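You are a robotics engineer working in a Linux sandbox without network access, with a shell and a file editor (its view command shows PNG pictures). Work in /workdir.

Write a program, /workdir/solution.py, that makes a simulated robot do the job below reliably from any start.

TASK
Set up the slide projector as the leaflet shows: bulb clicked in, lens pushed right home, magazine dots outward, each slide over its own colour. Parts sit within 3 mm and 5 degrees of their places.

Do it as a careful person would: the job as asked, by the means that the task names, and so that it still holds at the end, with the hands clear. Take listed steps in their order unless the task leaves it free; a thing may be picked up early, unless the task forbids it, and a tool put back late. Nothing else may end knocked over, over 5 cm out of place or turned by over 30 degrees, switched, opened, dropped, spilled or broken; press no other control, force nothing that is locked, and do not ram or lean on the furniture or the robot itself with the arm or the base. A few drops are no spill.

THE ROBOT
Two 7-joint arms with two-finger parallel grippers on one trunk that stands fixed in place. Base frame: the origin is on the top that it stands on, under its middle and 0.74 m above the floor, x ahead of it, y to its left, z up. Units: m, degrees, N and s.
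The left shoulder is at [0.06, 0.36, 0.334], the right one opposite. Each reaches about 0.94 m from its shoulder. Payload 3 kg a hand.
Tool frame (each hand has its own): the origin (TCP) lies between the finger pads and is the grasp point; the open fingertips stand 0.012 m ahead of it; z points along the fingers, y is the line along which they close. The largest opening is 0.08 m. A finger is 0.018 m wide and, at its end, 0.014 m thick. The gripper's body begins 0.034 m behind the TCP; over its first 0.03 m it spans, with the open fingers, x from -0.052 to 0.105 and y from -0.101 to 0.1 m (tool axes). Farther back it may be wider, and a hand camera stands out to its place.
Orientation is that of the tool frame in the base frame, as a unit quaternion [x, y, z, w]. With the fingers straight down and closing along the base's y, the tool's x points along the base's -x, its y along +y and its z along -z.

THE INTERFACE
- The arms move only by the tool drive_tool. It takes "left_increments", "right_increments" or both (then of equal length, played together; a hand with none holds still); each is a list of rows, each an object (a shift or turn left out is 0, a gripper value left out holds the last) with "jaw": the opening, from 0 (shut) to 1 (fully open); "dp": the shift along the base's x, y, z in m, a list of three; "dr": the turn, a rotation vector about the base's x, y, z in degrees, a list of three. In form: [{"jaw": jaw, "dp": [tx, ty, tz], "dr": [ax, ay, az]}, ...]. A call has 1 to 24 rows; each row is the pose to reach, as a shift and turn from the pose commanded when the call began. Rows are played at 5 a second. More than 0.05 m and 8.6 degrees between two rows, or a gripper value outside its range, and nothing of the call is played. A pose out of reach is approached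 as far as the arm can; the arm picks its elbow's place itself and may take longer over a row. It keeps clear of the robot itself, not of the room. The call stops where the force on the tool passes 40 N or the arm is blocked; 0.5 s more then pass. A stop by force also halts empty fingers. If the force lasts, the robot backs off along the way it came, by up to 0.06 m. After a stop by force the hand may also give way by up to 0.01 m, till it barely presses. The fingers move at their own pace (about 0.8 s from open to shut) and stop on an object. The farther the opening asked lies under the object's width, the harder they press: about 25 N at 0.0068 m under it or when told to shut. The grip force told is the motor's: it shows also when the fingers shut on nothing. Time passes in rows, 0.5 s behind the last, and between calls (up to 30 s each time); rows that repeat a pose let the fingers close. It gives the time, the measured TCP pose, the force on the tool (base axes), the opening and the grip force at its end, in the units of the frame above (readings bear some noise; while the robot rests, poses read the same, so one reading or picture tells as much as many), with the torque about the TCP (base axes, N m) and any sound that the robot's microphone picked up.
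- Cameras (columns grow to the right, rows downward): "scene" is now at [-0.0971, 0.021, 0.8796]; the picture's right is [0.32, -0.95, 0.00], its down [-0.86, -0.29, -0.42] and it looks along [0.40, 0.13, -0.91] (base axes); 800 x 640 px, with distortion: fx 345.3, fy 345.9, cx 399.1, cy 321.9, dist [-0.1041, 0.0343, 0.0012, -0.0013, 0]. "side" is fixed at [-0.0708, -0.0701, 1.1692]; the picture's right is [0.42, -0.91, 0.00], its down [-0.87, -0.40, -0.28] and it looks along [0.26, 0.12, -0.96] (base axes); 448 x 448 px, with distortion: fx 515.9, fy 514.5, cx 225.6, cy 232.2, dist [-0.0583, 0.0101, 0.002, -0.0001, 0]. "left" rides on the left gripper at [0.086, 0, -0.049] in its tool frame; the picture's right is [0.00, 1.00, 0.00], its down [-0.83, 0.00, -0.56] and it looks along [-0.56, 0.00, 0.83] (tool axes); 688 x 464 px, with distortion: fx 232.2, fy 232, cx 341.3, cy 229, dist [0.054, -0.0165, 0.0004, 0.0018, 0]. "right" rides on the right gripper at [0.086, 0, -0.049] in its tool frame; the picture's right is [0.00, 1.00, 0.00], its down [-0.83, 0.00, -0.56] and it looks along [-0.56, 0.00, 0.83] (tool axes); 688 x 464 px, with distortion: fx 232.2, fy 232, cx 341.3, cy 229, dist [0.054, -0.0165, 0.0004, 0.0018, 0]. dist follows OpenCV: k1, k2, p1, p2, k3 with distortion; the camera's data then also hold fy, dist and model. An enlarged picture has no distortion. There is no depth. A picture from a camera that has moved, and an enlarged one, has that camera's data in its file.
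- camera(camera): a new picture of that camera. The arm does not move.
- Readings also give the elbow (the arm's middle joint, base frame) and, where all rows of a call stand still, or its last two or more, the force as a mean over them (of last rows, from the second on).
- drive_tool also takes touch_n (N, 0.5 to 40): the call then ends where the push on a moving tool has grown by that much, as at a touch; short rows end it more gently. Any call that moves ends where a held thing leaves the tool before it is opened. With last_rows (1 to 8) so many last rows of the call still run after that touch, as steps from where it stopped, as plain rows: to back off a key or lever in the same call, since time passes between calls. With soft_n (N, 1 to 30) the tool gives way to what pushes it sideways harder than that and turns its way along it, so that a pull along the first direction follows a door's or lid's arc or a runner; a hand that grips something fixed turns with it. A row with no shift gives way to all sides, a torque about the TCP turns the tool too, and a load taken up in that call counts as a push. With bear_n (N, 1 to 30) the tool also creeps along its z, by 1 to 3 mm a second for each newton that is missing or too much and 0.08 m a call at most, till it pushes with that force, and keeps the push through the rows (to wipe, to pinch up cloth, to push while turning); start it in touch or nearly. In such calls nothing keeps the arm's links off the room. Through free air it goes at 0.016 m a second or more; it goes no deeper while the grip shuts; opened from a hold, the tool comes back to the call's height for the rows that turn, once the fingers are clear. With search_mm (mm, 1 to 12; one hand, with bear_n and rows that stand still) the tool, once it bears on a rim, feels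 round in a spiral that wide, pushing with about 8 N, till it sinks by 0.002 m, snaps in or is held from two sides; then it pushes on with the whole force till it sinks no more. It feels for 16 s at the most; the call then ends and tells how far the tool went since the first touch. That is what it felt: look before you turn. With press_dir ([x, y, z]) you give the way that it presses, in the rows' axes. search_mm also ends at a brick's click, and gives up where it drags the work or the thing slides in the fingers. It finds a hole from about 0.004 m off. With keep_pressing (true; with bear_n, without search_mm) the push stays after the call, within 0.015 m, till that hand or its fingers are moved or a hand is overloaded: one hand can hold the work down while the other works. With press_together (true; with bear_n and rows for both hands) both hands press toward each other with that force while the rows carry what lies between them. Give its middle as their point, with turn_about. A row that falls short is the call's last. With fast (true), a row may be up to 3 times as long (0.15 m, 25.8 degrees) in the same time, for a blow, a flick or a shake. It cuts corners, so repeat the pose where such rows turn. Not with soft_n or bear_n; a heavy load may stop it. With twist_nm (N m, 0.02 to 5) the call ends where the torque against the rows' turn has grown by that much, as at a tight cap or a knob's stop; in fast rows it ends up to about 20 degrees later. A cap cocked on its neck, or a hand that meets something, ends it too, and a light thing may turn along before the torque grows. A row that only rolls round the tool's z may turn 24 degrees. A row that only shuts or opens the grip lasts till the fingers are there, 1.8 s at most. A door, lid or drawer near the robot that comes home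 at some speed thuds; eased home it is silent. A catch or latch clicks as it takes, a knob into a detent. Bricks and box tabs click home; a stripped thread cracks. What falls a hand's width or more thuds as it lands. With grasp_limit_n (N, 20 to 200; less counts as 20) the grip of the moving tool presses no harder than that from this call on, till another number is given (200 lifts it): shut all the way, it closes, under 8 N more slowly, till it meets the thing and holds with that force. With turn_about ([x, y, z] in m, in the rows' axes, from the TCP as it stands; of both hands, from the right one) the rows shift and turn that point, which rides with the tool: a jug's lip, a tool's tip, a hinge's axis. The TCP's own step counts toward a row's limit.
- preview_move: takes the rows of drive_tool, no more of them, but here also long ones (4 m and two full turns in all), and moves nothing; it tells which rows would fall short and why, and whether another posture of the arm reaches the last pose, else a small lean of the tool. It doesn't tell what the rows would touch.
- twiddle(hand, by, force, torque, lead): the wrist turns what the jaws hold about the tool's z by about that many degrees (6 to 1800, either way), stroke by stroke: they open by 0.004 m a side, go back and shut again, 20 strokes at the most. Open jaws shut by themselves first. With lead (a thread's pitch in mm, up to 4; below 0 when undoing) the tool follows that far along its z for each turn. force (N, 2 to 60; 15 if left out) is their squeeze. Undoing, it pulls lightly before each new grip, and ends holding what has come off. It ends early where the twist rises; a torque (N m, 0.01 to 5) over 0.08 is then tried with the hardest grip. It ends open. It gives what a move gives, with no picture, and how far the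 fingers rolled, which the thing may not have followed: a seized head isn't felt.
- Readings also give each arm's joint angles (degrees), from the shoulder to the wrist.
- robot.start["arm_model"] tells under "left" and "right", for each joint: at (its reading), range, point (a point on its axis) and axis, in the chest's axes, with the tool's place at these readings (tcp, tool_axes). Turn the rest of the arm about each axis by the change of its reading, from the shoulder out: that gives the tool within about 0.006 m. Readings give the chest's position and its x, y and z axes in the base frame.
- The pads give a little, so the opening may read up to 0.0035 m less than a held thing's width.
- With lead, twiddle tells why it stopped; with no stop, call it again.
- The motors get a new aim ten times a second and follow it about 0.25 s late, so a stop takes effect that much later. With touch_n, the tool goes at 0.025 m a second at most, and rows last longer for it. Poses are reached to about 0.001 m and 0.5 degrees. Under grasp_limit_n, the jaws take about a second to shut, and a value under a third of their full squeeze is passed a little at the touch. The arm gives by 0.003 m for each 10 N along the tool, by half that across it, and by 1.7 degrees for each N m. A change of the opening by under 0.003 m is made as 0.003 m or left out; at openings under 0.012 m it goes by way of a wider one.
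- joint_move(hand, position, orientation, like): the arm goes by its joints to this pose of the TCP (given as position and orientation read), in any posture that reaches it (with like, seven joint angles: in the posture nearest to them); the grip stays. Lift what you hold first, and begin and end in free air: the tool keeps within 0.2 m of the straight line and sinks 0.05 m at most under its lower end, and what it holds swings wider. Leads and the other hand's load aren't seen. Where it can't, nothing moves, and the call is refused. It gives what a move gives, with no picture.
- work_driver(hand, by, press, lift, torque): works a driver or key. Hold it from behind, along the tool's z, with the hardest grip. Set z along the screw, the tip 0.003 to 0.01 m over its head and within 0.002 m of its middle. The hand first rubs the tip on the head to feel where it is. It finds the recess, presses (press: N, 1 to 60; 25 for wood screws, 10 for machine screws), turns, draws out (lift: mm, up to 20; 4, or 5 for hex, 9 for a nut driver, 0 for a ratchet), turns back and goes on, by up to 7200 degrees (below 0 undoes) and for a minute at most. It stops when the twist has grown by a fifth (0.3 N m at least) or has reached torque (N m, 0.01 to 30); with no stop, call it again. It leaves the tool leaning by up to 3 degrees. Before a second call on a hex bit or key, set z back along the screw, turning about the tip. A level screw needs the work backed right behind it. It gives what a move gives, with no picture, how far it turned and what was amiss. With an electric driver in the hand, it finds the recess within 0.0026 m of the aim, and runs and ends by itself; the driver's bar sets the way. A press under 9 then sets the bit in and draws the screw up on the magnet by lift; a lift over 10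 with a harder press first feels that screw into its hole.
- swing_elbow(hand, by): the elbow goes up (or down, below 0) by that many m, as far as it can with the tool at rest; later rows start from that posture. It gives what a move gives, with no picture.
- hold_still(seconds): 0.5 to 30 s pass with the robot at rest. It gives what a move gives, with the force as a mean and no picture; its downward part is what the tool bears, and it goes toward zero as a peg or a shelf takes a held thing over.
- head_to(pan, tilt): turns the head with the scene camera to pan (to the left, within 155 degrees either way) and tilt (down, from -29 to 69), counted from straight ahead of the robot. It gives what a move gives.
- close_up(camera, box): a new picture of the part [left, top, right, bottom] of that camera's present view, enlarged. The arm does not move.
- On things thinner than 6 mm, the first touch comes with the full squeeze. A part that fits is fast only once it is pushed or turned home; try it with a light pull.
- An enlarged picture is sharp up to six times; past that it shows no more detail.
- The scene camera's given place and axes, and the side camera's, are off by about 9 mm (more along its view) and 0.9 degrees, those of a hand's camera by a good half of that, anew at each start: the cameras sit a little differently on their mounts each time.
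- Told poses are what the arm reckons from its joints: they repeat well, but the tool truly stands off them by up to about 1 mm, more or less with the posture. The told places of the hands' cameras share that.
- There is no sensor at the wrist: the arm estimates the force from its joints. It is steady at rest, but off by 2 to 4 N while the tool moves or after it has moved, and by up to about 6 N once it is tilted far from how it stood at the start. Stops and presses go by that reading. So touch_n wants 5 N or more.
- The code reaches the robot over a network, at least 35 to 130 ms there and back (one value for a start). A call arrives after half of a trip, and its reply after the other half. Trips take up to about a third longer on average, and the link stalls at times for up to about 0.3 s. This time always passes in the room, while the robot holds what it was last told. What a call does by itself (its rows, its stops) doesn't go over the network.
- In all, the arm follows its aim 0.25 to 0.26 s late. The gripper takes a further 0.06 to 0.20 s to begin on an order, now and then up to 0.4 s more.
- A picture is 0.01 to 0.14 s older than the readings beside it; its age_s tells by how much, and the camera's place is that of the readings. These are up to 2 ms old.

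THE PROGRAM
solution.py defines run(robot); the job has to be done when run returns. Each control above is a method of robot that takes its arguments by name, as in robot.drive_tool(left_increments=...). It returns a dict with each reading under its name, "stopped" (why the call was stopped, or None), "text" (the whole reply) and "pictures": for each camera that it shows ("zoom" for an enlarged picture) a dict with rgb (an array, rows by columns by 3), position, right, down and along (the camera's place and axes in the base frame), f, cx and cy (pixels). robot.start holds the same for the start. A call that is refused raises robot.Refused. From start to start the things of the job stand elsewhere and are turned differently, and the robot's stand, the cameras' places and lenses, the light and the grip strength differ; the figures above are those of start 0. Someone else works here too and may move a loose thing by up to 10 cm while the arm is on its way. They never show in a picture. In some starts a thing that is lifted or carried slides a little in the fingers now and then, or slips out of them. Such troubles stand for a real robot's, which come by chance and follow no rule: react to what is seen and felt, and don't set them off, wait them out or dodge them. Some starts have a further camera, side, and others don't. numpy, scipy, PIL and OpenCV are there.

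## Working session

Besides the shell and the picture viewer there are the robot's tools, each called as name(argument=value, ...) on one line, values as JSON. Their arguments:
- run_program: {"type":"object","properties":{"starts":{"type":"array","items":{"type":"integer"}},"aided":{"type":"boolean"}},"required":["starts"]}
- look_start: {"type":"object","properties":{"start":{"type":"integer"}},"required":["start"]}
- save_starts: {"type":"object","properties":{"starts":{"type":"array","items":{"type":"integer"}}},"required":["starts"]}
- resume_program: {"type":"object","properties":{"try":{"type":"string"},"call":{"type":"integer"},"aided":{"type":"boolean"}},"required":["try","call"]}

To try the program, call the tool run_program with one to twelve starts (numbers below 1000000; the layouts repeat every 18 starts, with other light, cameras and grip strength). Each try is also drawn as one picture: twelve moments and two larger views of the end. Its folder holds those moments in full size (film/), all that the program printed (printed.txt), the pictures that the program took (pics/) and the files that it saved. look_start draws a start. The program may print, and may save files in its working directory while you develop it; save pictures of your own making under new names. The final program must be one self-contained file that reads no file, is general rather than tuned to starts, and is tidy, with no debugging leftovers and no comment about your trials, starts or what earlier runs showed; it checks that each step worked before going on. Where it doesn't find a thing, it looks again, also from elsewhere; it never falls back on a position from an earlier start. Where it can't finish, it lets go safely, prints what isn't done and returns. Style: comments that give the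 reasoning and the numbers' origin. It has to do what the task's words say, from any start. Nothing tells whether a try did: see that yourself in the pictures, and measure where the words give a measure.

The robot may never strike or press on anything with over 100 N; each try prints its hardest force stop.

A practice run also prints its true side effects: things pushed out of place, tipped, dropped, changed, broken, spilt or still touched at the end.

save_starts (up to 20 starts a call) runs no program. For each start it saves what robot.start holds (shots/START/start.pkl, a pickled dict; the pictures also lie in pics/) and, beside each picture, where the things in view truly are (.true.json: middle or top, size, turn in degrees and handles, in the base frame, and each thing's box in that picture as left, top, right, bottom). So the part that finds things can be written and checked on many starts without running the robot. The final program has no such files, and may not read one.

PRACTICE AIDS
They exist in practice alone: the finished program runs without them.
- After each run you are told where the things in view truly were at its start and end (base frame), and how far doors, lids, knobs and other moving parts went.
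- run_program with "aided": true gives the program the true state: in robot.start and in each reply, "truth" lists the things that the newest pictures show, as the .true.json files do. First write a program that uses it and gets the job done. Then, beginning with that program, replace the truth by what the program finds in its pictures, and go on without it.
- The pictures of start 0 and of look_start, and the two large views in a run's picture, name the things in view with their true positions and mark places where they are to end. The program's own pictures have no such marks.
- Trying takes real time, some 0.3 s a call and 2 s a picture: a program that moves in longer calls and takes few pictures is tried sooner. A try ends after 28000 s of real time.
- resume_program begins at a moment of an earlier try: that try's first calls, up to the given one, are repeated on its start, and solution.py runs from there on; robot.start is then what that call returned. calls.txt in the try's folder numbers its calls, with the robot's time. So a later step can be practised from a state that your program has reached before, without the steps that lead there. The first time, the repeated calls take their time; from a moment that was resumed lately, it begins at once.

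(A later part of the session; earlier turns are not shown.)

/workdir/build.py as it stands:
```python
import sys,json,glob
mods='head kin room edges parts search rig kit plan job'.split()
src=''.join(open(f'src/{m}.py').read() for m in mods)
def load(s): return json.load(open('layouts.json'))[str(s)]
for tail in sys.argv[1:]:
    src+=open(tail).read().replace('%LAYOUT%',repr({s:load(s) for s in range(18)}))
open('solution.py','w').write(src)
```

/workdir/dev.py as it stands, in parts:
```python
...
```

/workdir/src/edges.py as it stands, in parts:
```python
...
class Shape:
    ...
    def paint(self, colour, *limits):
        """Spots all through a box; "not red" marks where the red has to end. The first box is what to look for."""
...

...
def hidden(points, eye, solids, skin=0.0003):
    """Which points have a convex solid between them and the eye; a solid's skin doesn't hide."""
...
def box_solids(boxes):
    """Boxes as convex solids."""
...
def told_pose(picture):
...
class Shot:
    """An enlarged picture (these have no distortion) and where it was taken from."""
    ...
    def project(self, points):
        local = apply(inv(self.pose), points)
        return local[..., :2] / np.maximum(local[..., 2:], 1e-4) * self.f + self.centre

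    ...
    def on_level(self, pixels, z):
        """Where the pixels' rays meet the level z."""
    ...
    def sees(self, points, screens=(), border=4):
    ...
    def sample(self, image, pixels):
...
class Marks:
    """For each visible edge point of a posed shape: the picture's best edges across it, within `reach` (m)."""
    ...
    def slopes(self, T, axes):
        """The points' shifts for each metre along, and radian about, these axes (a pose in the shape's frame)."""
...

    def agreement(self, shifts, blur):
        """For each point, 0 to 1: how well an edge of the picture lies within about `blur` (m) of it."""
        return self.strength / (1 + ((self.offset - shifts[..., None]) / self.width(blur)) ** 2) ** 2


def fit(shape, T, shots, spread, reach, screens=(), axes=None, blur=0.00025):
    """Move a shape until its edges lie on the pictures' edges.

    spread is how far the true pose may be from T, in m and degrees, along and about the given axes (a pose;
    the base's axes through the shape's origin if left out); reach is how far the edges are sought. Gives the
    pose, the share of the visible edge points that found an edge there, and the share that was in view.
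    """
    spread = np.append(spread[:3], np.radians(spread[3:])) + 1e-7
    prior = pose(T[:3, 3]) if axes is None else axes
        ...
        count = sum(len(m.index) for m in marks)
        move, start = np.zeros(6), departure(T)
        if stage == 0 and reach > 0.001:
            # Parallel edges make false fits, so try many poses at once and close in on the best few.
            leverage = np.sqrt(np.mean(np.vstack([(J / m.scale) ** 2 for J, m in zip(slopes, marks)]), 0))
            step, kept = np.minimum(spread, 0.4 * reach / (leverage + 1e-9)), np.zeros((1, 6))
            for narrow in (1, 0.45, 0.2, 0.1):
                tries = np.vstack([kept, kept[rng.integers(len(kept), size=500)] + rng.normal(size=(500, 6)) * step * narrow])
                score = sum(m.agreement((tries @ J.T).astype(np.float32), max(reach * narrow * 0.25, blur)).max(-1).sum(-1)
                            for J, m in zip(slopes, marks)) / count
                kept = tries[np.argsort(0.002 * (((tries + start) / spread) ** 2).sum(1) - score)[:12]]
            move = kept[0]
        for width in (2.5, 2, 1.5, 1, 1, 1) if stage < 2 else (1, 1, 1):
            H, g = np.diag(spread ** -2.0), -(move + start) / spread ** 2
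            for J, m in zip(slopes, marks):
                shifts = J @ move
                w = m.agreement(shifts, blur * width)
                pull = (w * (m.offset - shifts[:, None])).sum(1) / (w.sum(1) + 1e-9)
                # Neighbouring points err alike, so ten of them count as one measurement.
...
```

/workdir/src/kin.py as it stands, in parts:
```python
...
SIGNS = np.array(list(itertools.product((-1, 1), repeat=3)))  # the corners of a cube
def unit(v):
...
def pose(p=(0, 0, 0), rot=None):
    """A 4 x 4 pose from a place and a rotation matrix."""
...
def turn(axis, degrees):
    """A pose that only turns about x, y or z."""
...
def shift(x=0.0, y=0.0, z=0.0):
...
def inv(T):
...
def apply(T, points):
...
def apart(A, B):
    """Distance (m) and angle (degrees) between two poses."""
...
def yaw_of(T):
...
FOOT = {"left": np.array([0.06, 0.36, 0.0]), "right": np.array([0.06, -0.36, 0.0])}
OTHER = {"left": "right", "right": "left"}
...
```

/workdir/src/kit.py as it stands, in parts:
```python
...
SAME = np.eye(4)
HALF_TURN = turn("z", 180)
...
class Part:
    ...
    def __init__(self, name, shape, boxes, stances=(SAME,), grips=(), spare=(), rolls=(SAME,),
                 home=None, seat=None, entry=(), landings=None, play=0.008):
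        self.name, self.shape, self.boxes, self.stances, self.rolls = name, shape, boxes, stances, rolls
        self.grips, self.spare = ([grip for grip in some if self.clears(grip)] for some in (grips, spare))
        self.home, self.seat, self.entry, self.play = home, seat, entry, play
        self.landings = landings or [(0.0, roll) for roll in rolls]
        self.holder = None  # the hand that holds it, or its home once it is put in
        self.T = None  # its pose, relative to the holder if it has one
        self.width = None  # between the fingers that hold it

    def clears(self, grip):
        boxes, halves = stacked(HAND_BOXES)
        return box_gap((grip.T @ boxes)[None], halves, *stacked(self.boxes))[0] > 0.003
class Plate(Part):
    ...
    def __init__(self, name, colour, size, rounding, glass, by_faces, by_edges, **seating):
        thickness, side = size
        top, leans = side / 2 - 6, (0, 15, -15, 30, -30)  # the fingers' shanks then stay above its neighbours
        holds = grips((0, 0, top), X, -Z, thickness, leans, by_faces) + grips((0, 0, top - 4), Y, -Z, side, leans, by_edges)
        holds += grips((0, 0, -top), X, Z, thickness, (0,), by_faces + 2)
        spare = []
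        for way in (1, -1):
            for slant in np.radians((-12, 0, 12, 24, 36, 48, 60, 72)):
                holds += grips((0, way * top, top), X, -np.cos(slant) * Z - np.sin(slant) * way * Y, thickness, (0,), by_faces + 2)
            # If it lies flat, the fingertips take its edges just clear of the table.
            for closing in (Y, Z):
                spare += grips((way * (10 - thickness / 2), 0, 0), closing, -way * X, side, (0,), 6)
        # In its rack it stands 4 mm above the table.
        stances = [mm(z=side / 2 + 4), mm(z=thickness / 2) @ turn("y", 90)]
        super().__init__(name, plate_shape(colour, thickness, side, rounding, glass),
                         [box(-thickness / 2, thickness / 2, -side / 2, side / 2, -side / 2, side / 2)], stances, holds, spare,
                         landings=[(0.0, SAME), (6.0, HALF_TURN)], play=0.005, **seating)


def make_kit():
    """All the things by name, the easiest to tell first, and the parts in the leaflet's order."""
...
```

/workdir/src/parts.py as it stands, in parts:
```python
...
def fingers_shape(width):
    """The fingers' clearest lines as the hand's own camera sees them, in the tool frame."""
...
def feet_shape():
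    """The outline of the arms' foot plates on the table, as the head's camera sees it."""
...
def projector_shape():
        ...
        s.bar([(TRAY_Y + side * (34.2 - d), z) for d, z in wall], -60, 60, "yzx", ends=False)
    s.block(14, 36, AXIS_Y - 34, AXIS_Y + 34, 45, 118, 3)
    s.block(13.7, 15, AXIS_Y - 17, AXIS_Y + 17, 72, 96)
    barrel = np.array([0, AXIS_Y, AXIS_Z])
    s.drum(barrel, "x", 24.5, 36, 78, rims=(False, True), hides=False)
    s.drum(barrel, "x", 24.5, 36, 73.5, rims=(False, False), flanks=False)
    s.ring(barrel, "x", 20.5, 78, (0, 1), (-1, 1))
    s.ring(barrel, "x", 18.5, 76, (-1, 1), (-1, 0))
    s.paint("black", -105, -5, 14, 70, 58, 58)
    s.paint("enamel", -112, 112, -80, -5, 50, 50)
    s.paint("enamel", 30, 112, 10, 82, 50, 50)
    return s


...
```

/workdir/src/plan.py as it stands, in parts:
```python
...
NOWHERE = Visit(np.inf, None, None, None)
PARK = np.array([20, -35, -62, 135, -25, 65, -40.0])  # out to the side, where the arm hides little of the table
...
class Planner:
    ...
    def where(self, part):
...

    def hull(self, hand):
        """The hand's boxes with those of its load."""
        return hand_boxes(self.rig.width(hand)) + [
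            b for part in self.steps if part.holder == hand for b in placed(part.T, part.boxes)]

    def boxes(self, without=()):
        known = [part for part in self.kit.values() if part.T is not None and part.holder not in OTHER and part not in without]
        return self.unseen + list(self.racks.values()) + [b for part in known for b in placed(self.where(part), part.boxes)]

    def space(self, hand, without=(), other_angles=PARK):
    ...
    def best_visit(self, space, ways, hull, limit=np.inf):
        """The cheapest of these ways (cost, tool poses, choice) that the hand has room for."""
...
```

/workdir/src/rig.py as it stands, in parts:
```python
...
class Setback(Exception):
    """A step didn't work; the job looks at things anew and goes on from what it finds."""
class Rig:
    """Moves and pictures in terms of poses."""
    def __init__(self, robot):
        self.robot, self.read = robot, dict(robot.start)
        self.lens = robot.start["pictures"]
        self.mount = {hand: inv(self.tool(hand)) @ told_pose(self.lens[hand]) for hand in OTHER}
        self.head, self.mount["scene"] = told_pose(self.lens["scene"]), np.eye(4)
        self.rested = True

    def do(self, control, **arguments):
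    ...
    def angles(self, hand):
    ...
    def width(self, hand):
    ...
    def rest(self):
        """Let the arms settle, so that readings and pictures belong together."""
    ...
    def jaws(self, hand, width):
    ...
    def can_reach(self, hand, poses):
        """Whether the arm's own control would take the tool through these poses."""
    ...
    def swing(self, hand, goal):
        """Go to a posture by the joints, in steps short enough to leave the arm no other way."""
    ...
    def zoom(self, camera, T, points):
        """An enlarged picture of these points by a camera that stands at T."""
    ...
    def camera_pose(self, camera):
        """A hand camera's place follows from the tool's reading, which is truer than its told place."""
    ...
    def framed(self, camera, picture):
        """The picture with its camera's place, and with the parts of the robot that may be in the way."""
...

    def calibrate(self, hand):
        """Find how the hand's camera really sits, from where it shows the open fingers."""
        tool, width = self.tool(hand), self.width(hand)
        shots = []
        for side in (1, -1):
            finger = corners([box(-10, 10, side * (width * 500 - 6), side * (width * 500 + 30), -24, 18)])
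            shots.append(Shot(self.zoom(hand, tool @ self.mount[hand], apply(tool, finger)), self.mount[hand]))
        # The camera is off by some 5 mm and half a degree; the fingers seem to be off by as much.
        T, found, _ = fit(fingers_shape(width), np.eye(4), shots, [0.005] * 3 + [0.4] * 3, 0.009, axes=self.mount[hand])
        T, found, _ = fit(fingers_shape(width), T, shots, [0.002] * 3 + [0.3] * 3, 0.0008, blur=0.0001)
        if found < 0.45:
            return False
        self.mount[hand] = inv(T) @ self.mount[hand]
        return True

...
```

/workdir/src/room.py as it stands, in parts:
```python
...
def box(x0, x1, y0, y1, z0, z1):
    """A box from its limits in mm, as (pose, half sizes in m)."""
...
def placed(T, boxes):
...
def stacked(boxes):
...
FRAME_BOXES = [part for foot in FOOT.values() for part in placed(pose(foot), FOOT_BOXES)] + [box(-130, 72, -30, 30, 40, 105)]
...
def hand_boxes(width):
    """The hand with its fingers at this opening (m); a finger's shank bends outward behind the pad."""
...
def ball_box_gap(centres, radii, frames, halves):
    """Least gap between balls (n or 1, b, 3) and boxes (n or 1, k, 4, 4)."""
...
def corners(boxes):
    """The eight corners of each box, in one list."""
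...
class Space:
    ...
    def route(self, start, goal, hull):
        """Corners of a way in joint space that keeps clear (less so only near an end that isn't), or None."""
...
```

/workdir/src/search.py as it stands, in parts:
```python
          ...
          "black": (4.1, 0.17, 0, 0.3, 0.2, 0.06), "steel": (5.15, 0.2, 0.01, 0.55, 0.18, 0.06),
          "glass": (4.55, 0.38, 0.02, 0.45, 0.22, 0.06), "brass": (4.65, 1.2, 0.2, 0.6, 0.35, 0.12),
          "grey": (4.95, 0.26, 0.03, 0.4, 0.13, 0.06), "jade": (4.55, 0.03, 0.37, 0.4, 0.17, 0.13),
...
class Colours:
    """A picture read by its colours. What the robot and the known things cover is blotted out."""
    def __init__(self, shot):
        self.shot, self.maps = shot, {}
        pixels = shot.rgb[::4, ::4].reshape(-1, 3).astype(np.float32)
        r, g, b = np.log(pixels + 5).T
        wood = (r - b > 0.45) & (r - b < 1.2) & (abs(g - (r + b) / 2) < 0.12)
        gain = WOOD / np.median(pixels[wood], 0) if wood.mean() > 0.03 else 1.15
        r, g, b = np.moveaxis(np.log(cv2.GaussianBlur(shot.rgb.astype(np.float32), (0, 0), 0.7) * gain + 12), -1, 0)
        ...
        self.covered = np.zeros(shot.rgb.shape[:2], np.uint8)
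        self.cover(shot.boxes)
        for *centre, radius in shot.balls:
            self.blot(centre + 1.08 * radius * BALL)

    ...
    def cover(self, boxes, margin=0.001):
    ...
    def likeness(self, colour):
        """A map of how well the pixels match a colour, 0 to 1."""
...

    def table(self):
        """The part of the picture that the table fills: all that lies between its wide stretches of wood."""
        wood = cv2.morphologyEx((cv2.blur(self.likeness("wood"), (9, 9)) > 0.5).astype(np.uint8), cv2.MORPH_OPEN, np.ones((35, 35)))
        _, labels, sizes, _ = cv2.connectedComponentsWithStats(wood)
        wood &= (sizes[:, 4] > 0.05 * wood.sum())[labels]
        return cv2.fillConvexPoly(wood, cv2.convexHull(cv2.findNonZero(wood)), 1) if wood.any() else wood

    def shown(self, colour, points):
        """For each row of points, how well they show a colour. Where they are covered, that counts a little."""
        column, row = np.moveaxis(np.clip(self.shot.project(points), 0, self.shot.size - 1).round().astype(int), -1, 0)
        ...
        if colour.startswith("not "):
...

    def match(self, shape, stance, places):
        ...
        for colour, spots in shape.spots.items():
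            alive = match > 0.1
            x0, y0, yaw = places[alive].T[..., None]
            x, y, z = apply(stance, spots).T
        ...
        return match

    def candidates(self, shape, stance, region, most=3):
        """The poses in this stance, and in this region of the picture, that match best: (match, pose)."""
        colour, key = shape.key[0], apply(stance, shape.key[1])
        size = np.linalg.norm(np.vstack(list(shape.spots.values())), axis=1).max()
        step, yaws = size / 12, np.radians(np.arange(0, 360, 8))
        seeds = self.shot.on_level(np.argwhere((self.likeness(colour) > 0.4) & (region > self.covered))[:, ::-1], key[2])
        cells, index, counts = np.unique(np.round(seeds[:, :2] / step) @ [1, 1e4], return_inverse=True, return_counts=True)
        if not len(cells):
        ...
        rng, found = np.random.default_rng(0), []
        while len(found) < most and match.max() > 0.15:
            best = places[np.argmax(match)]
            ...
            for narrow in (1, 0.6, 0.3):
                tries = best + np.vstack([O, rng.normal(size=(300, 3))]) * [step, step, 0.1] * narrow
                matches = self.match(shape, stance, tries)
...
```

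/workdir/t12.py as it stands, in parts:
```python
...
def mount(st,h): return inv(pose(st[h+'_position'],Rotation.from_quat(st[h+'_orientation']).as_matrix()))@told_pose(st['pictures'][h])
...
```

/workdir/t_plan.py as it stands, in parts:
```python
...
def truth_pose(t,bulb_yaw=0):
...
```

```bash
cd /workdir && python3 - <<'E'
def sub(f,*pairs):
    s=open(f).read()
    for a,b in pairs:
        assert a in s,(f,a)
        s=s.replace(a,b)
    open(f,'w').write(s)
sub('src/search.py',
 ('"glass": (4.55, 0.38, 0.02, 0.45, 0.22, 0.06), "brass": (4.65, 1.2, 0.2, 0.6, 0.35, 0.12)','"glass": (4.67, 0.25, 0.015, 0.45, 0.22, 0.06), "brass": (4.45, 1.08, 0.22, 0.6, 0.35, 0.12)'),
 ('1.08 * radius','1.15 * radius'),
 ("self.cover(shot.boxes)","self.cover(shot.boxes + FRAME_BOXES)"),
 ('def candidates(self, shape, stance, region, most=3):\n        """The poses in this stance, and in this region of the picture, that match best: (match, pose)."""',
  'def candidates(self, shape, stance, area, most=5):\n        """The poses in this stance, between these two corners of an area, that match best: (match, pose)."""'),
 ("""        seeds = self.shot.on_level(np.argwhere((self.likeness(colour) > 0.4) & (region > self.covered))[:, ::-1], key[2])
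        cells, index, counts = np.unique(np.round(seeds[:, :2] / step)""","""        seeds = self.shot.on_level(np.argwhere((self.likeness(colour) > 0.4) > self.covered)[:, ::-1], key[2])[:, :2]
        seeds = seeds[((seeds > area[0]) & (seeds < area[1])).all(1)]
        cells, index, counts = np.unique(np.round(seeds / step)"""),
 ('''    def shown(self''','''    def plain(self):
        """Where the picture shows wood with no more contrast than its grain has."""
        contrast = cv2.morphologyEx(self.channels[..., 0], cv2.MORPH_GRADIENT, np.ones((7, 7)))
        return (self.likeness("wood") > 0.3) & (contrast < 0.3) & (self.covered == 0)

    def shown(self'''))
sub('src/parts.py',
 ('''    s.paint("black", -105, -5, 14, 70, 58, 58)
    s.paint("enamel", -112, 112, -80, -5, 50, 50)
    s.paint("enamel", 30, 112, 10, 82, 50, 50)
''','''    # Only what shows whether or not the parts are in.
    s.paint("enamel", 75, 117, -87, 5, 50, 50)
    s.paint("enamel", -117, -75, -87, -5, 50, 50)
    s.paint("enamel", 10, 117, 87, 87, 50, 50)
    for way in (1, -1):
        s.paint("not enamel", way * 150, way * 150, -80, 0, 25, 25)
        s.paint("not enamel", 10, 110, way * 120, way * 120, 25, 25)
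'''))
s=open('src/rig.py').read()
a=s.index("    def calibrate(self, hand):")
s=s[:a]+'''    def align(self, camera, shape, pictures, T, passes):
        """Find how a camera really sits, from where it shows a part of the robot whose pose is T.

        Each pass has a spread, a reach and a blur. The error is largest along the view, so the fit starts anew
        from farther and nearer until it finds over half of the edges; a false fit finds a third at most.
        """
        told = inv(T) @ self.camera_pose(camera)
        shots = [Shot(picture, told) for picture in pictures]
        rng = np.random.default_rng(0)
        for attempt in range(30):
            seems = told @ pose(rng.normal(size=3) * passes[0][0][:3] * (attempt > 0)) @ inv(told)
            for spread, reach, blur in passes:
                seems, found, _ = fit(shape, seems, shots, spread, reach, axes=seems @ told, blur=blur)
            if found > 0.55:
                self.mount[camera] = self.mount[camera] @ inv(told) @ inv(seems) @ told
                return True
        return False

    def calibrate(self, hand):
        """Align a hand's camera by the open fingers. It is off by some 5 mm and half a degree."""
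        self.rest()
        tool, w = self.tool(hand), self.width(hand) * 500
        pictures = [self.zoom(hand, self.camera_pose(hand), apply(tool, corners([box(-10, 10, side * (w - 6), side * (w + 30), -24, 18)])))
                    for side in (1, -1)]
        return self.align(hand, fingers_shape(w / 500), pictures, tool,
                          [([0.004, 0.004, 0.008, 0.4, 0.4, 0.4], 0.009, 0.00025), ([0.002] * 3 + [0.3] * 3, 0.0008, 0.0001)])

    def overview(self):
        """The table from the head, at about a pixel for a millimetre, pieced together from four enlarged pictures."""
        self.rest()
        f, size = 900, np.array([1600, 1000])
        whole = np.zeros((size[1], size[0], 3), np.uint8)
        for side in itertools.product((-1, 1), repeat=2):
            rays = np.array([[0, 0, 1], [*(size * side / 2 / f), 1]]) - np.append(side, 0) * [[0.02], [0]]
            picture = self.zoom("scene", np.eye(4), rays)
            k = f / picture["f"]
            warp = np.array([[k, 0, size[0] / 2 - k * picture["cx"]], [0, k, size[1] / 2 - k * picture["cy"]]])
            cv2.warpAffine(np.asarray(picture["rgb"]), warp, tuple(size), whole, borderMode=cv2.BORDER_TRANSPARENT)
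        self.head = told_pose(picture)
        picture = {"rgb": whole, "f": f, "cx": size[0] / 2, "cy": size[1] / 2}
        if not self.head_aligned:
            # The head's camera is off by some 9 mm and 0.9 degrees; the arms' feet put that right.
            self.head_aligned = self.align("scene", feet_shape(), [picture], np.eye(4), [
                ([0.008, 0.008, 0.009] + [0.55] * 3, 0.025, 0.0007), ([0.003] * 3 + [0.3] * 3, 0.006, 0.0007)])
        return self.framed("scene", picture)
'''
s=s.replace("        self.rested = True\n","        self.rested, self.head_aligned = True, False\n")
open('src/rig.py','w').write(s)
sub('src/kit.py',
 ("        self.width = None  # between the fingers that hold it\n","        self.width = None  # between the fingers that hold it\n        self.last = None  # where it was last known to be\n        self.decoys = []  # places where it seemed to be, but wasn't\n"),
 ("        thickness, side = size\n","        thickness, side = size\n        self.colour = colour\n"))
sub('build.py',("plan job","plan scout job"))
E
cat > src/scout.py <<'E'


# ---------------------------------------------------------------- getting about, and keeping track of the things
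FOUND = 0.42  # of a part's edges in a close picture; true fits find a half or more, false ones a third or less
CELL = 0.02
GRID = np.stack(np.meshgrid(np.arange(-0.1, 0.9, CELL), np.arange(-0.8, 0.81, CELL), 0.0, indexing="ij"), -1)[:, :, 0]
SIDES = np.array([Z] + [apply(turn("z", heading) @ turn("y", tilt), Z) for tilt in (25, 45, 62) for heading in range(0, 360, 36)])
COLUMNS = [part for foot in FOOT.values() for part in placed(pose(foot), [box(-60, 60, -60, 60, 0, 400)])]


def moved_solids(T, solids):
    return [np.column_stack([n, planes[:, 3] - n @ T[:3, 3]]) for planes in solids for n in [planes[:, :3] @ T[:3, :3].T]]


class Scout(Planner):
    def __init__(self, rig):
        super().__init__(rig)
        self.table = None  # which points of the grid lie on the table
        self.doubt = np.ones(GRID.shape[:2])  # how little each point has been seen

    def travel(self, hand, goal):
        rig = self.rig
        way = self.space(hand, (), rig.angles(OTHER[hand])).route(rig.angles(hand), goal, self.hull(hand))
        if way is None:
            raise Setback(f"the {hand} arm finds no way")
        for corner in way:
            rig.swing(hand, corner)

    def park(self, hand):
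        if np.abs(self.rig.angles(hand) - PARK).max() > 15:
            self.travel(hand, PARK)

    def park_both(self):
        """One arm may have to make way for the other."""
        try:
            self.park("left")
        except Setback:
            self.park("right")
            self.park("left")
        self.park("right")

    def visit(self, hand, visit, opening=None):
        """Go to where a visit begins. It counts as a failure until it has been seen through."""
        rig = self.rig
        self.failures.append((hand, visit.poses[-1]))
        if opening and opening < rig.width(hand):
            rig.jaws(hand, opening)
        self.travel(hand, visit.angles)
        if opening and opening > rig.width(hand) + 0.002:
            rig.jaws(hand, opening)
        if len(visit.poses) > 1 and not rig.can_reach(hand, visit.poses[1:]):
            raise Setback(f"the {hand} arm would come too near the robot")

    def screens(self, here, part=None, within=0.3):
        """The solids of the other things about this point, which may hide a part there."""
        return [solid for other in self.known() if other is not part for T in [self.where(other)]
                if np.linalg.norm(T[:3, 3] - here) < within for solid in moved_solids(T, other.shape.solids)]

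    def measure(self, shot, part, spread, reach, axes=None, blur=0.00025):
        """Fit a part to a picture: its pose, the share of its edges found, and the share in view."""
        T = self.where(part)
        return fit(part.shape, T, [shot], spread, reach, self.screens(T[:3, 3], part), axes, blur)

    def picture(self, hand, part, margin=0.0):
        self.rig.rest()
        return self.rig.shot(hand, corners([(T, half + margin) for T, half in placed(self.where(part), part.boxes)]))

    def view(self, points, facing, distance):
        """Bring an empty hand to where its camera has a free view of these points, which face this way."""
        target = points.mean(0)
        screens = self.screens(target, within=0.5) + box_solids(COLUMNS)
        cameras = []
        for side in SIDES[SIDES @ facing > 0.25]:
            eye, right = target + distance * side, unit(np.cross(side, [0.01, 1, 0]))
            cost = 15 * hidden(points, eye, screens).mean() + 3 * (1 - side @ facing)
            camera = pose(eye, np.column_stack([right, np.cross(right, side), -side]))
            cameras += [(cost, camera @ turn("z", roll)) for roll in range(0, 360, 45)]
        cameras = sorted(cameras, key=lambda entry: entry[0])[:140]
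        hull = [(T, half + 0.015) for T, half in hand_boxes(0.08)]
        best = NOWHERE
        for hand in OTHER:
            if not self.load(hand):
                ways = [(cost, [camera @ inv(self.rig.mount[hand])], hand) for cost, camera in cameras]
                best = min(best, self.best_visit(self.space(hand), ways, hull, best.cost), key=lambda visit: visit.cost)
        if best.poses is None:
            raise Setback("no hand gets a view")
        self.park(OTHER[best.choice])
        self.visit(best.choice, best, 0.08)
        self.failures.pop()
        return best.choice

    def recognise(self, part, colours, stance, area):
        """The pose in which a missing thing shows best in this stance, or None."""
        # The leaflet's print tells little of its place, and the lens may lie on a cradle or half off it.
        spread, reach = {"leaflet": ([0.015, 0.015, 0.001, 0.1, 0.1, 4], 0.02), "lens": ([0.004, 0.004, 0.005, 5, 5, 6], 0.008)}.get(
            part.name, ([0.004, 0.004, 0.001, 0.5, 0.5, 6], 0.006))
        rivals = [other for other in self.steps if isinstance(other, Plate) and isinstance(part, Plate)]
        least_share = 0.4 if any(other.holder is part for other in self.steps) else 0.75
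        best, best_score = None, 0.0
        for match, start in colours.candidates(part.shape, stance, area):
            if match < 0.35 or any(np.linalg.norm(start[:3, 3] - place) < 0.015 for place in part.decoys):
                continue
            for flip in (SAME, HALF_TURN) if part.name == "projector" else (SAME,):
                part.T = start @ flip
                T, found, share = self.measure(colours.shot, part, spread, reach, blur=0.0006)
                if found > 0.33 and share > least_share and match ** 2 * found > best_score:
                    frame = apply(T, part.shape.spots[part.shape.key[0]])
                    if max(rivals, key=lambda rival: colours.shown(rival.colour, frame), default=part) is part:
                        best, best_score = T, match ** 2 * found
        part.T = None
        return best

    def search(self, shot):
        """Look in a picture for the things that are missing."""
        colours = Colours(shot)
        if self.table is None:
            self.table = shot.sample(colours.table(), shot.project(GRID)) > 0
        area = GRID[self.table][:, :2].min(0), GRID[self.table][:, :2].max(0)
        for choice in range(2):
            for part in self.kit.values():
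                for known in self.known():
                    colours.cover(placed(self.where(known), known.boxes), 0.008 if known.name == "leaflet" else 0.002)
                for stance in part.stances[1:] if choice else part.stances[:1]:
                    if part.T is None:
                        part.T = self.recognise(part, colours, stance, area)
                        if part.T is not None:
                            self.settle(part)
        # A point counts as seen if all about it is seen too, or is taken up by something known.
        points = (GRID + [0, 0, 0.014]).reshape(-1, 3)
        frames, halves = stacked(self.boxes() + FRAME_BOXES + COLUMNS)
        taken = ball_box_gap(points[:, None], np.zeros(1), frames[None], halves) < 0.012
        clear = shot.sees(points, self.screens(O, within=2)) & (np.linalg.norm(points - shot.eye, axis=1) < shot.f / 800)
        seen = ndimage.binary_erosion((clear | taken).reshape(self.table.shape) | ~self.table, np.ones((3, 3)))
        self.doubt *= np.where(seen, 0.1, 1) * ~taken.reshape(self.table.shape)
        return colours

    def settle(self, part):
        """Of the poses that look alike, keep that nearest to how the thing stood before."""
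        if isinstance(part, Plate) and part.T[2, 2] > 0.9:
            self.racks[part] = placed(shift(z=-part.T[2, 3]) @ part.T, [box(-23, 23, -30, 30, 0, 20)])[0]
        if isinstance(part, Plate) or part.name == "magazine":
            before = turn("z", -90) if part.last is None else part.last
            part.T = min((part.T, part.T @ HALF_TURN), key=lambda T: apart(T, before)[1])

    def lose(self, part, decoy=False):
        part.last = self.where(part)
        part.holder = part.T = None
        part.decoys += [part.last[:3, 3]] * decoy

    def survey(self):
        """Find all that stands on the table anew: from the head, and then with the hands where it can't see."""
        self.park_both()
        shot = self.rig.overview()
        before = {part: part.T for part in self.known() if part.holder is None}
        covered = {part for part, T in before.items() if Marks(part.shape, T, shot, 0.001, self.screens(T[:3, 3], part)).share < 0.8
                   and part.name != "projector"}
        for part in before:
            self.lose(part)
        self.doubt[:] = 1
        self.unseen = []
        colours = self.search(shot)
        for part, T in before.items():
            # What a hand has measured is truer than what the head sees.
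            if part in covered if part.T is None else np.linalg.norm(part.T[:3, 3] - T[:3, 3]) < 0.008 and apart(part.T, T)[1] < 4:
                part.T = T
        plain = shot.sample(cv2.erode(colours.plain().astype(np.uint8), np.ones((21, 21))), shot.project(GRID)) > 0
        roomy = ndimage.distance_transform_edt(plain & self.table) * CELL >= 0.06
        self.bare = GRID[roomy & ndimage.binary_erosion(self.table, iterations=6)][:, :2]
        for count in range(14):
            missing = [part for part in self.kit.values() if part.T is None and (count < 3 or part.name != "lamp block")]
            if not missing:
                return
            self.look_out(missing[0])
        raise Setback(f"the {missing[0].name} isn't to be seen")

    def look_out(self, part):
        """Take a hand's camera to where this thing most likely is: where least was seen, and near where it was."""
        weight = self.doubt * self.table * (GRID[..., 0] > 0)
        if part.last is not None:
            weight = weight * (0.02 + np.exp(-(np.linalg.norm(GRID - part.last[:3, 3] * [1, 1, 0], axis=-1) / 0.13) ** 2))
        centre = GRID[np.unravel_index(np.argmax(ndimage.gaussian_filter(weight, 3)), weight.shape)]
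        near = np.linalg.norm(GRID - centre, axis=-1) < 0.11
        points = GRID[near & (weight > 0.3 * weight[near].max())] + [0, 0, 0.014]
        self.doubt[near] *= 0.5
        # Keep above whatever hasn't been found.
        tallest = max(corners(other.boxes)[:, 2].max() + 0.03 for other in self.kit.values() if other.T is None)
        self.unseen = [box(0, 900, -800, 800, 0, tallest * 1000)]
        try:
            hand = self.view(points, Z, 0.22 + tallest)
            shot = self.rig.shot(hand, points.mean(0) + SIGNS * [0.13, 0.13, 0])
        except Setback:
            return
        finally:
            self.unseen = []
        self.search(shot)
E
python3 - <<'E'
def sub(f,*pairs):
    s=open(f).read()
    for a,b in pairs:
        assert a in s,(f,a)
        s=s.replace(a,b)
    open(f,'w').write(s)
sub('/workdir/src/plan.py',
('''    def hull(self, hand):
        """The hand's boxes with those of its load."""
        return hand_boxes(self.rig.width(hand)) + [
            b for part in self.steps if part.holder == hand for b in placed(part.T, part.boxes)]
''','''    def known(self):
        """The things whose place is known."""
        def located(part):
            return part.T is not None and (not isinstance(part.holder, Part) or located(part.holder))
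        return [part for part in self.kit.values() if located(part)]

    def load(self, hand):
        return [part for part in self.steps if part.holder == hand]

    def hull(self, hand):
        """The hand's boxes with those of its load."""
        return hand_boxes(self.rig.width(hand)) + [b for part in self.load(hand) for b in placed(part.T, part.boxes)]
'''),
('''        known = [part for part in self.kit.values() if part.T is not None and part.holder not in OTHER and part not in without]
        return self.unseen + list(self.racks.values()) + [b for part in known for b in placed(self.where(part), part.boxes)]
''','''        standing = [part for part in self.known() if part.holder not in OTHER and part not in without]
        return self.unseen + list(self.racks.values()) + [b for part in standing for b in placed(self.where(part), part.boxes)]
'''))
E
cat > t25.py <<'E'
# offline test of the survey on saved overviews
from sv import *
for f in ('plan','scout'): exec(open(f'/workdir/src/{f}.py').read())
for s in map(int,sys.argv[1:]):
    shots,th=survey(s); tr=dict(truth_pose(t,t.get('azimuth',0)) for t in load(s).values())
    rig=Rig.__new__(Rig); rig.head=shots[0].pose; rig.mount={'scene':np.eye(4)}
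    sh=shots[0]; t0=time.time()
    ok=rig.align('scene',feet_shape(),[dict(rgb=sh.rgb,f=sh.f,cx=sh.centre[0],cy=sh.centre[1])],np.eye(4),[([0.008, 0.008, 0.009] + [0.55] * 3, 0.025, 0.0007), ([0.003] * 3 + [0.3] * 3, 0.006, 0.0007)])
    sh.pose=rig.camera_pose('scene'); t1=time.time()
    S=Scout(rig); c=S.search(sh); t2=time.time()
    out=[]
    for n,p in S.kit.items():
        if p.T is None: out.append(n+' MISSING'); continue
        if n not in tr: continue
        d=np.linalg.norm(p.T[:3,3]-tr[n][:3,3])*1000
        a=np.degrees(np.arccos(p.T[:3,2]@tr[n][:3,2])) if n in('bulb','lens') else abs((yaw_of(p.T)-yaw_of(tr[n])+180)%360-180)
        if n in('cover','magazine','lamp block'): a=abs((a+45)%90-45)
        if d>6 or a>4: out.append('%s d%.0f a%.0f'%(n,d,a))
    print(s,ok,'%.1fs %.1fs'%(t1-t0,t2-t1),GRID[S.table].min(0)[:2],GRID[S.table].max(0)[:2],out,flush=True)
    if len(sys.argv)==2:
        im=(sh.rgb[...,::-1]*(0.5+0.5*c.plain())[...,None]).astype(np.uint8).copy()
        for p,d in zip(sh.project(GRID[S.table]),S.doubt[S.table]): cv2.circle(im,tuple(p.astype(int)),3,(0,0,255) if d>0.5 else (0,255,0),-1 if d>0 else 1)
        cv2.imwrite('v/a.png',cv2.resize(im,None,fx=0.7,fy=0.7,interpolation=cv2.INTER_AREA))
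E
export OMP_NUM_THREADS=1; (python3 t25.py 36 37 38 39 40 41 42 43 44 > o1.txt 2>&1 & python3 t25.py 45 46 47 48 49 50 51 52 53 >o2.txt 2>&1; wait); cat o1.txt o2.txt
```

```text
36 True 0.3s 22.4s [ 0.   -0.54] [0.7 0.8] ['lens d3 a9', 'condenser d2 a7', 'lamp block MISSING']
37 True 0.3s 23.1s [-0.02 -0.68] [0.76 0.7 ] []
38 True 0.4s 20.6s [-0.04 -0.5 ] [0.76 0.8 ] ['leaflet d6 a0', 'heat filter MISSING', 'condenser MISSING', 'bulb MISSING']
39 True 0.3s 21.3s [-0.04 -0.58] [0.76 0.8 ] ['lens d9 a5']
40 True 0.2s 21.7s [-0.1  -0.64] [0.72 0.74] ['lens d10 a1']
41 True 0.2s 21.0s [-0.08 -0.68] [0.74 0.68] ['leaflet d6 a0', 'magazine d12 a0', 'lens d10 a1', 'blue slide d7 a1', 'bulb d6 a10']
42 True 0.2s 20.3s [-0.02 -0.8 ] [0.76 0.5 ] ['lens d6 a1', 'white slide MISSING', 'condenser d429 a24']
43 True 0.3s 24.0s [-0.1 -0.6] [0.66 0.8 ] ['lens d8 a1', 'bulb MISSING', 'lamp block MISSING']
44 True 0.3s 19.2s [-0.02 -0.48] [0.76 0.8 ] ['lens d9 a2', 'bulb MISSING']
45 True 0.4s 24.0s [-0.02 -0.68] [0.76 0.7 ] ['lens d11 a4']
46 True 0.5s 22.1s [-0.04 -0.54] [0.76 0.8 ] ['leaflet d6 a1', 'yellow slide d1 a4', 'condenser MISSING', 'bulb d1 a4']
47 True 0.3s 21.7s [-0.04 -0.48] [0.76 0.8 ] ['lens d9 a1', 'condenser MISSING', 'bulb MISSING', 'lamp block MISSING']
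48 True 0.2s 21.4s [-0.02 -0.7 ] [0.76 0.7 ] []
49 True 0.3s 22.6s [-0.08 -0.78] [0.76 0.6 ] []
50 True 0.3s 20.9s [-0.1  -0.64] [0.72 0.8 ] []
51 True 0.3s 23.8s [-0.04 -0.6 ] [0.76 0.8 ] ['bulb MISSING']
52 True 0.3s 21.7s [ 0.   -0.54] [0.7 0.8] ['projector MISSING', 'bulb MISSING', 'lamp block MISSING']
53 True 0.3s 19.5s [-0.08 -0.7 ] [0.76 0.7 ] ['lens d1 a5', 'yellow slide d0 a4', 'condenser d4 a4']
```

```bash
cd /workdir && python3 - <<'E'
def sub(f,*pairs):
    s=open(f).read()
    for a,b in pairs:
        assert a in s,(f,a)
        s=s.replace(a,b)
    open(f,'w').write(s)
sub('src/scout.py',
("""        rivals = [other for other in self.steps if isinstance(other, Plate) and isinstance(part, Plate)]
""",""),
("""                    frame = apply(T, part.shape.spots[part.shape.key[0]])
                    if max(rivals, key=lambda rival: colours.shown(rival.colour, frame), default=part) is part:
                        best, best_score = T, match ** 2 * found
""","""                    best, best_score = T, match ** 2 * found
"""),
("            if match < 0.35 or any(","            if match < 0.35 or match ** 2 < best_score or any("))
sub('src/kit.py',("        self.colour = colour\n",""))
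E
export OMP_NUM_THREADS=1; python3 -m cProfile -s cumtime t25.py 52 | head -40 | cut -c1-150
```

```text
52 True 0.3s 16.9s [ 0.   -0.54] [0.7 0.8] ['projector MISSING', 'bulb MISSING', 'lamp block MISSING']
         1190607 function calls (1174461 primitive calls) in 19.066 seconds

   Ordered by: cumulative time

   ncalls  tottime  percall  cumtime  percall filename:lineno(function)
    410/1    0.058    0.000   19.070   19.070 {built-in method builtins.exec}
        1    0.043    0.043   19.069   19.069 t25.py:1(<module>)
        1    0.002    0.002   16.554   16.554 <string>:110(search)
       15    0.002    0.000   16.170    1.078 <string>:92(recognise)
       33    0.095    0.003    8.481    0.257 <string>:227(fit)
       31    0.001    0.000    8.292    0.267 <string>:59(measure)
       15    0.354    0.024    7.876    0.525 <string>:80(candidates)
      495    1.021    0.002    6.290    0.013 <string>:69(match)
      297    0.009    0.000    4.912    0.017 {built-in method builtins.sum}
      264    0.089    0.000    4.900    0.019 <string>:256(<genexpr>)
      990    1.024    0.001    4.798    0.005 <string>:61(shown)
    21686    4.269    0.000    4.269    0.000 {method 'reduce' of 'numpy.ufunc' objects}
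      264    0.002    0.000    3.153    0.012 <string>:244(<genexpr>)
      132    0.148    0.001    3.152    0.024 <string>:180(__init__)
       57    0.008    0.000    3.052    0.054 __init__.py:1(<module>)
     7196    0.011    0.000    2.718    0.000 {method 'max' of 'numpy.ndarray' objects}
     7243    0.006    0.000    2.708    0.000 _methods.py:41(_amax)
     2830    1.357    0.000    2.671    0.001 <string>:146(project)
      759    2.417    0.003    2.421    0.003 <string>:222(agreement)
      133    0.412    0.003    1.752    0.013 <string>:159(sees)
      265    0.773    0.003    1.560    0.006 <string>:105(hidden)
     6364    1.288    0.000    1.290    0.000 <string>:42(apply)
    491/1    0.007    0.000    1.196    1.196 <frozen importlib._bootstrap>:1349(_find_and_load)
    490/1    0.005    0.000    1.196    1.196 <frozen importlib._bootstrap>:1304(_find_and_load_unlocked)
    471/1    0.004    0.000    1.196    1.196 <frozen importlib._bootstrap>:911(_load_unlocked)
    383/1    0.003    0.000    1.196    1.196 <frozen importlib._bootstrap_external>:1017(exec_module)
   1165/3    0.004    0.000    1.196    0.399 <frozen importlib._bootstrap>:480(_call_with_frames_removed)
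        1    0.000    0.000    1.195    1.195 sv.py:1(<module>)
        1    0.000    0.000    1.169    1.169 dev.py:1(<module>)
      132    0.124    0.001    1.039    0.008 <string>:83(seen_from)
   367/42    0.002    0.000    0.936    0.022 <frozen importlib._bootstrap>:1398(_handle_fromlist)
     1007    0.494    0.000    0.869    0.001 <string>:42(likeness)
   464/44    0.001    0.000    0.851    0.019 {built-in method builtins.__import__}
    26/23    0.000    0.000    0.772    0.034 __init__.py:71(import_module)
```

View /workdir/v/a.png

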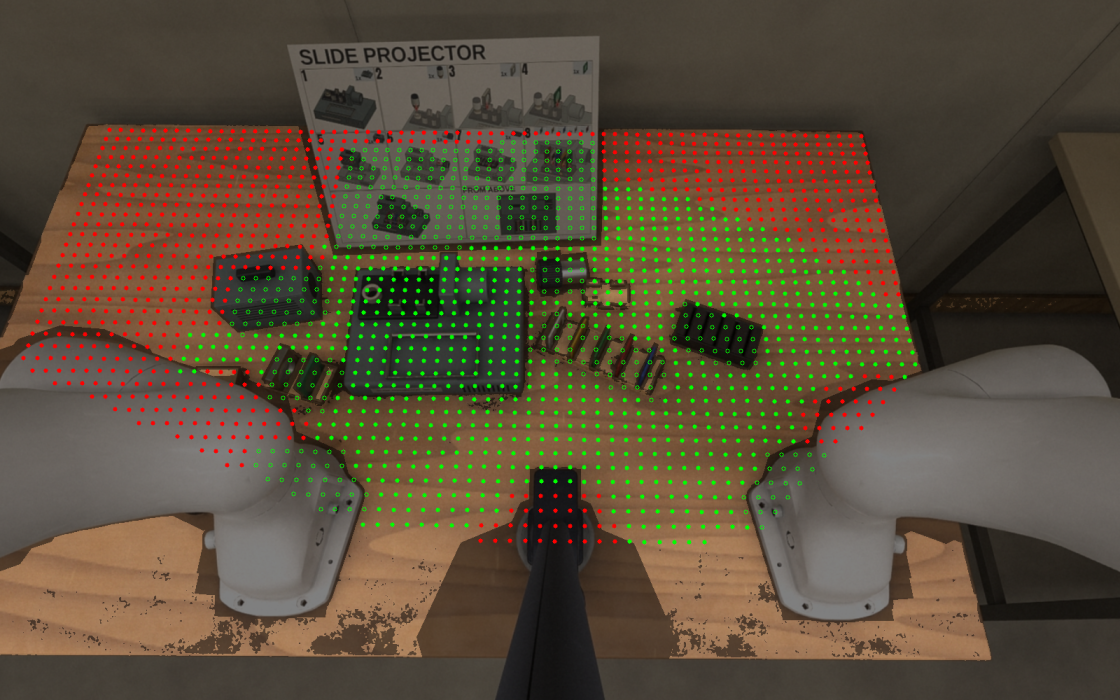

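```bash
cd /workdir && cat > ed.py <<'E'
def sub(f,*pairs):
    f='/workdir/src/'+f+'.py' if '.' not in f else f
    s=open(f).read()
    for a,b in pairs:
        assert s.count(a)>=1,(f,a)
        s=s.replace(a,b)
    open(f,'w').write(s)
def span(f,a,b,new):
    f='/workdir/src/'+f+'.py' if '.' not in f else f
    s=open(f).read(); i=s.index(a); j=s.index(b,i) if b else len(s)
    open(f,'w').write(s[:i]+new+s[j:])
E
python3 - <<'E'
from ed import *
sub('edges',
("""    def agreement(self, shifts, blur):
        \"\"\"For each point, 0 to 1: how well an edge of the picture lies within about `blur` (m) of it.\"\"\"
        return self.strength / (1 + ((self.offset - shifts[..., None]) / self.width(blur)) ** 2) ** 2
""","""    def agreement(self, shifts, blur):
        \"\"\"For each point and edge, 0 to 1: how well that edge of the picture lies within about `blur` (m) of it.\"\"\"
        return self.strength / (1 + ((self.offset - shifts[:, None]) / self.width(blur)) ** 2) ** 2

    def scores(self, moves, slopes, blur):
        \"\"\"The summed agreement for many moves at once, from some 200 of the points.\"\"\"
        every = len(self.index) // 200 + 1
        shifts = np.float32(moves @ slopes[::every].T / self.width(blur))
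        best = np.zeros_like(shifts)
        for strength, offset in zip(np.float32(self.strength[::every].T), np.float32(self.offset[::every].T / self.width(blur))):
            np.maximum(best, strength / np.square(1 + np.square(offset - shifts)), out=best)
        return best.mean(1) * len(self.index)
"""),
("""                score = sum(m.agreement((tries @ J.T).astype(np.float32), max(reach * narrow * 0.25, blur)).max(-1).sum(-1)
                            for J, m in zip(slopes, marks)) / count
""","""                score = sum(m.scores(tries, J, max(reach * narrow * 0.25, blur)) for J, m in zip(slopes, marks)) / count
"""),
("""        local = apply(inv(self.pose), points)
        return local[..., :2]""","""        local = ((points - self.eye).reshape(-1, 3) @ self.pose[:3, :3]).reshape(np.shape(points))
        return local[..., :2]"""))
sub('search',
("""            alive = match > 0.1
""","""            alive = match > 0.14
"""),
("step, yaws = size / 12, np.radians(np.arange(0, 360, 8))","step, yaws = size / 10, np.radians(np.arange(0, 360, 10))"),
("while len(found) < most and match.max() > 0.15:","while len(found) < most and match.max() > 0.14:"),
("rng.normal(size=(300, 3))","rng.normal(size=(150, 3))"))
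span('search','    def table(self):','    def plain(self)','''    def table(self):
        """Two opposite corners of the table, from the wide stretches of wood in the picture."""
        wood = cv2.morphologyEx((cv2.blur(self.likeness("wood"), (9, 9)) > 0.4).astype(np.uint8), cv2.MORPH_OPEN, np.ones((35, 35)))
        _, labels, sizes, _ = cv2.connectedComponentsWithStats(wood)
        wood &= (sizes[:, 4] > 0.05 * wood.sum())[labels]
        points = np.vstack([self.shot.on_level(np.argwhere(wood)[::50, ::-1], 0), *FOOT.values()])[:, :2]
        return points.min(0), points.max(0)

''')
sub('scout',
("""        self.table = None  # which points of the grid lie on the table
""","""        self.area = self.table = None  # two corners of the table, and which points of the grid lie on it
"""),
("""            self.table = shot.sample(colours.table(), shot.project(GRID)) > 0
        area = GRID[self.table][:, :2].min(0), GRID[self.table][:, :2].max(0)
        for choice in range(2):
            for part in self.kit.values():
                for known in self.known():
                    colours.cover(placed(self.where(known), known.boxes), 0.008 if known.name == "leaflet" else 0.002)
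                for stance in part.stances[1:] if choice else part.stances[:1]:
                    if part.T is None:
                        part.T = self.recognise(part, colours, stance, area)
                        if part.T is not None:
                            self.settle(part)
""","""            self.area = colours.table()
            self.table = ((GRID[..., :2] > self.area[0]) & (GRID[..., :2] < self.area[1])).all(-1)
        self.blot_out(colours)
        for usual, part in itertools.product((True, False), self.kit.values()):
            for stance in part.stances[:1] if usual else part.stances[1:]:
                if part.T is None and self.recognise(part, colours, stance, self.area):
                    self.blot_out(colours)
"""),
('''        """The pose in which a missing thing shows best in this stance, or None."""''','''        """Whether a missing thing shows in this stance; it gets the pose in which it shows best."""'''),
("""        part.T = None
        return best
""","""        part.T = best
        if best is not None:
            self.settle(part)
        return best is not None

    def blot_out(self, colours):
        for part in self.known():
            colours.cover(placed(self.where(part), part.boxes), 0.008 if part.name == "leaflet" else 0.002)
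"""),
("< shot.f / 800)","< shot.f / 600)"))
E
cat > t26.py <<'E'
from sv import *
for f in ('plan','scout'): exec(open(f'/workdir/src/{f}.py').read())
ST=pickle.load(open('scene_true.pkl','rb'))
for s in range(36,54):
    shots,th=survey(s); sh=shots[0]; sh.pose=ST[s]; tr=dict(truth_pose(t,t.get('azimuth',0)) for t in load(s).values())
    c=Colours(sh); kit,_=make_kit(); p=kit['projector']; c.cover(placed(tr['leaflet'],kit['leaflet'].boxes),0.008); T=tr['projector']
    print(s,[(k,round(float(c.shown(k,apply(T,v))),2)) for k,v in p.shape.spots.items()],[(round(float(m),2),int(apart(A,T)[0]*1000),int(apart(A,T)[1])) for m,A in c.candidates(p.shape,SAME,c.table())][:3], np.median(sh.sample(c.channels,sh.project(apply(T,p.shape.spots['enamel']))),0),np.round(c.table(),2).ravel())
E
OMP_NUM_THREADS=1 python3 t26.py
```

```text
36 [('enamel', 0.95), ('not enamel', 0.99)] [(0.96, 1, 0), (0.85, 84, 179), (0.56, 203, 104)] [ 4.962 -0.004  0.034] [-0.13 -0.55  0.72  0.85]
37 [('enamel', 0.93), ('not enamel', 0.95)] [(0.91, 6, 0), (0.82, 93, 179), (0.58, 55, 121)] [ 5.002 -0.011  0.038] [-0.09 -0.7   0.77  0.7 ]
38 [('enamel', 0.98), ('not enamel', 1.0)] [(0.98, 1, 0), (0.82, 91, 178), (0.57, 58, 127)] [4.96  0.009 0.03 ] [-0.08 -0.5   0.77  0.9 ]
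39 [('enamel', 0.96), ('not enamel', 0.95)] [(0.97, 3, 2), (0.85, 92, 179), (0.61, 205, 155)] [4.991 0.002 0.038] [-0.09 -0.6   0.77  0.8 ]
40 [('enamel', 0.97), ('not enamel', 0.99)] [(0.97, 1, 0), (0.83, 73, 173), (0.64, 170, 134)] [4.941 0.006 0.043] [-0.14 -0.65  0.72  0.75]
41 [('enamel', 0.97), ('not enamel', 0.99)] [(0.97, 1, 0), (0.83, 79, 177), (0.56, 169, 125)] [4.985 0.009 0.044] [-0.09 -0.7   0.76  0.71]
42 [('enamel', 0.93), ('not enamel', 0.92)] [(0.89, 6, 0), (0.83, 95, 179), (0.53, 157, 32)] [ 4.98  -0.019  0.042] [-0.07 -0.9   0.77  0.5 ]
43 [('enamel', 0.98), ('not enamel', 0.99)] [(0.98, 0, 0), (0.84, 76, 174), (0.58, 140, 167)] [4.931 0.008 0.038] [-0.19 -0.6   0.67  0.8 ]
44 [('enamel', 0.93), ('not enamel', 0.99)] [(0.94, 3, 0), (0.82, 88, 177), (0.54, 187, 72)] [ 4.981 -0.014  0.033] [-0.05 -0.5   0.77  0.9 ]
45 [('enamel', 0.95), ('not enamel', 0.99)] [(0.95, 2, 0), (0.76, 72, 171), (0.58, 172, 92)] [ 4.996 -0.007  0.044] [-0.09 -0.7   0.77  0.7 ]
46 [('enamel', 0.93), ('not enamel', 0.95)] [(0.94, 3, 2), (0.81, 91, 179), (0.52, 180, 17)] [ 4.989 -0.014  0.044] [-0.09 -0.55  0.77  0.85]
47 [('enamel', 0.97), ('not enamel', 0.99)] [(0.97, 1, 1), (0.85, 91, 179), (0.57, 57, 130)] [4.992 0.004 0.037] [-0.09 -0.5   0.77  0.9 ]
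48 [('enamel', 0.97), ('not enamel', 0.99)] [(0.97, 1, 0), (0.8, 78, 177), (0.63, 151, 98)] [4.991 0.007 0.038] [-0.09 -0.7   0.77  0.7 ]
49 [('enamel', 0.98), ('not enamel', 0.99)] [(0.98, 1, 0), (0.87, 80, 177), (0.61, 50, 131)] [4.987 0.012 0.041] [-0.09 -0.8   0.77  0.6 ]
50 [('enamel', 0.98), ('not enamel', 0.99)] [(0.98, 3, 0), (0.8, 79, 176), (0.59, 195, 89)] [4.949 0.007 0.042] [-0.14 -0.65  0.72  0.75]
51 [('enamel', 0.97), ('not enamel', 0.99)] [(0.97, 2, 1), (0.84, 85, 179), (0.55, 71, 4)] [5.002 0.01  0.043] [-0.09 -0.6   0.77  0.8 ]
52 [('enamel', 0.97), ('not enamel', 0.95)] [(0.94, 5, 3), (0.86, 92, 178), (0.56, 175, 121)] [ 4.925 -0.003  0.032] [-0.14 -0.55  0.71  0.85]
53 [('enamel', 0.98), ('not enamel', 0.99)] [(0.98, 3, 1), (0.83, 78, 175), (0.55, 310, 56)] [4.979 0.017 0.044] [-0.09 -0.7   0.77  0.7 ]
```

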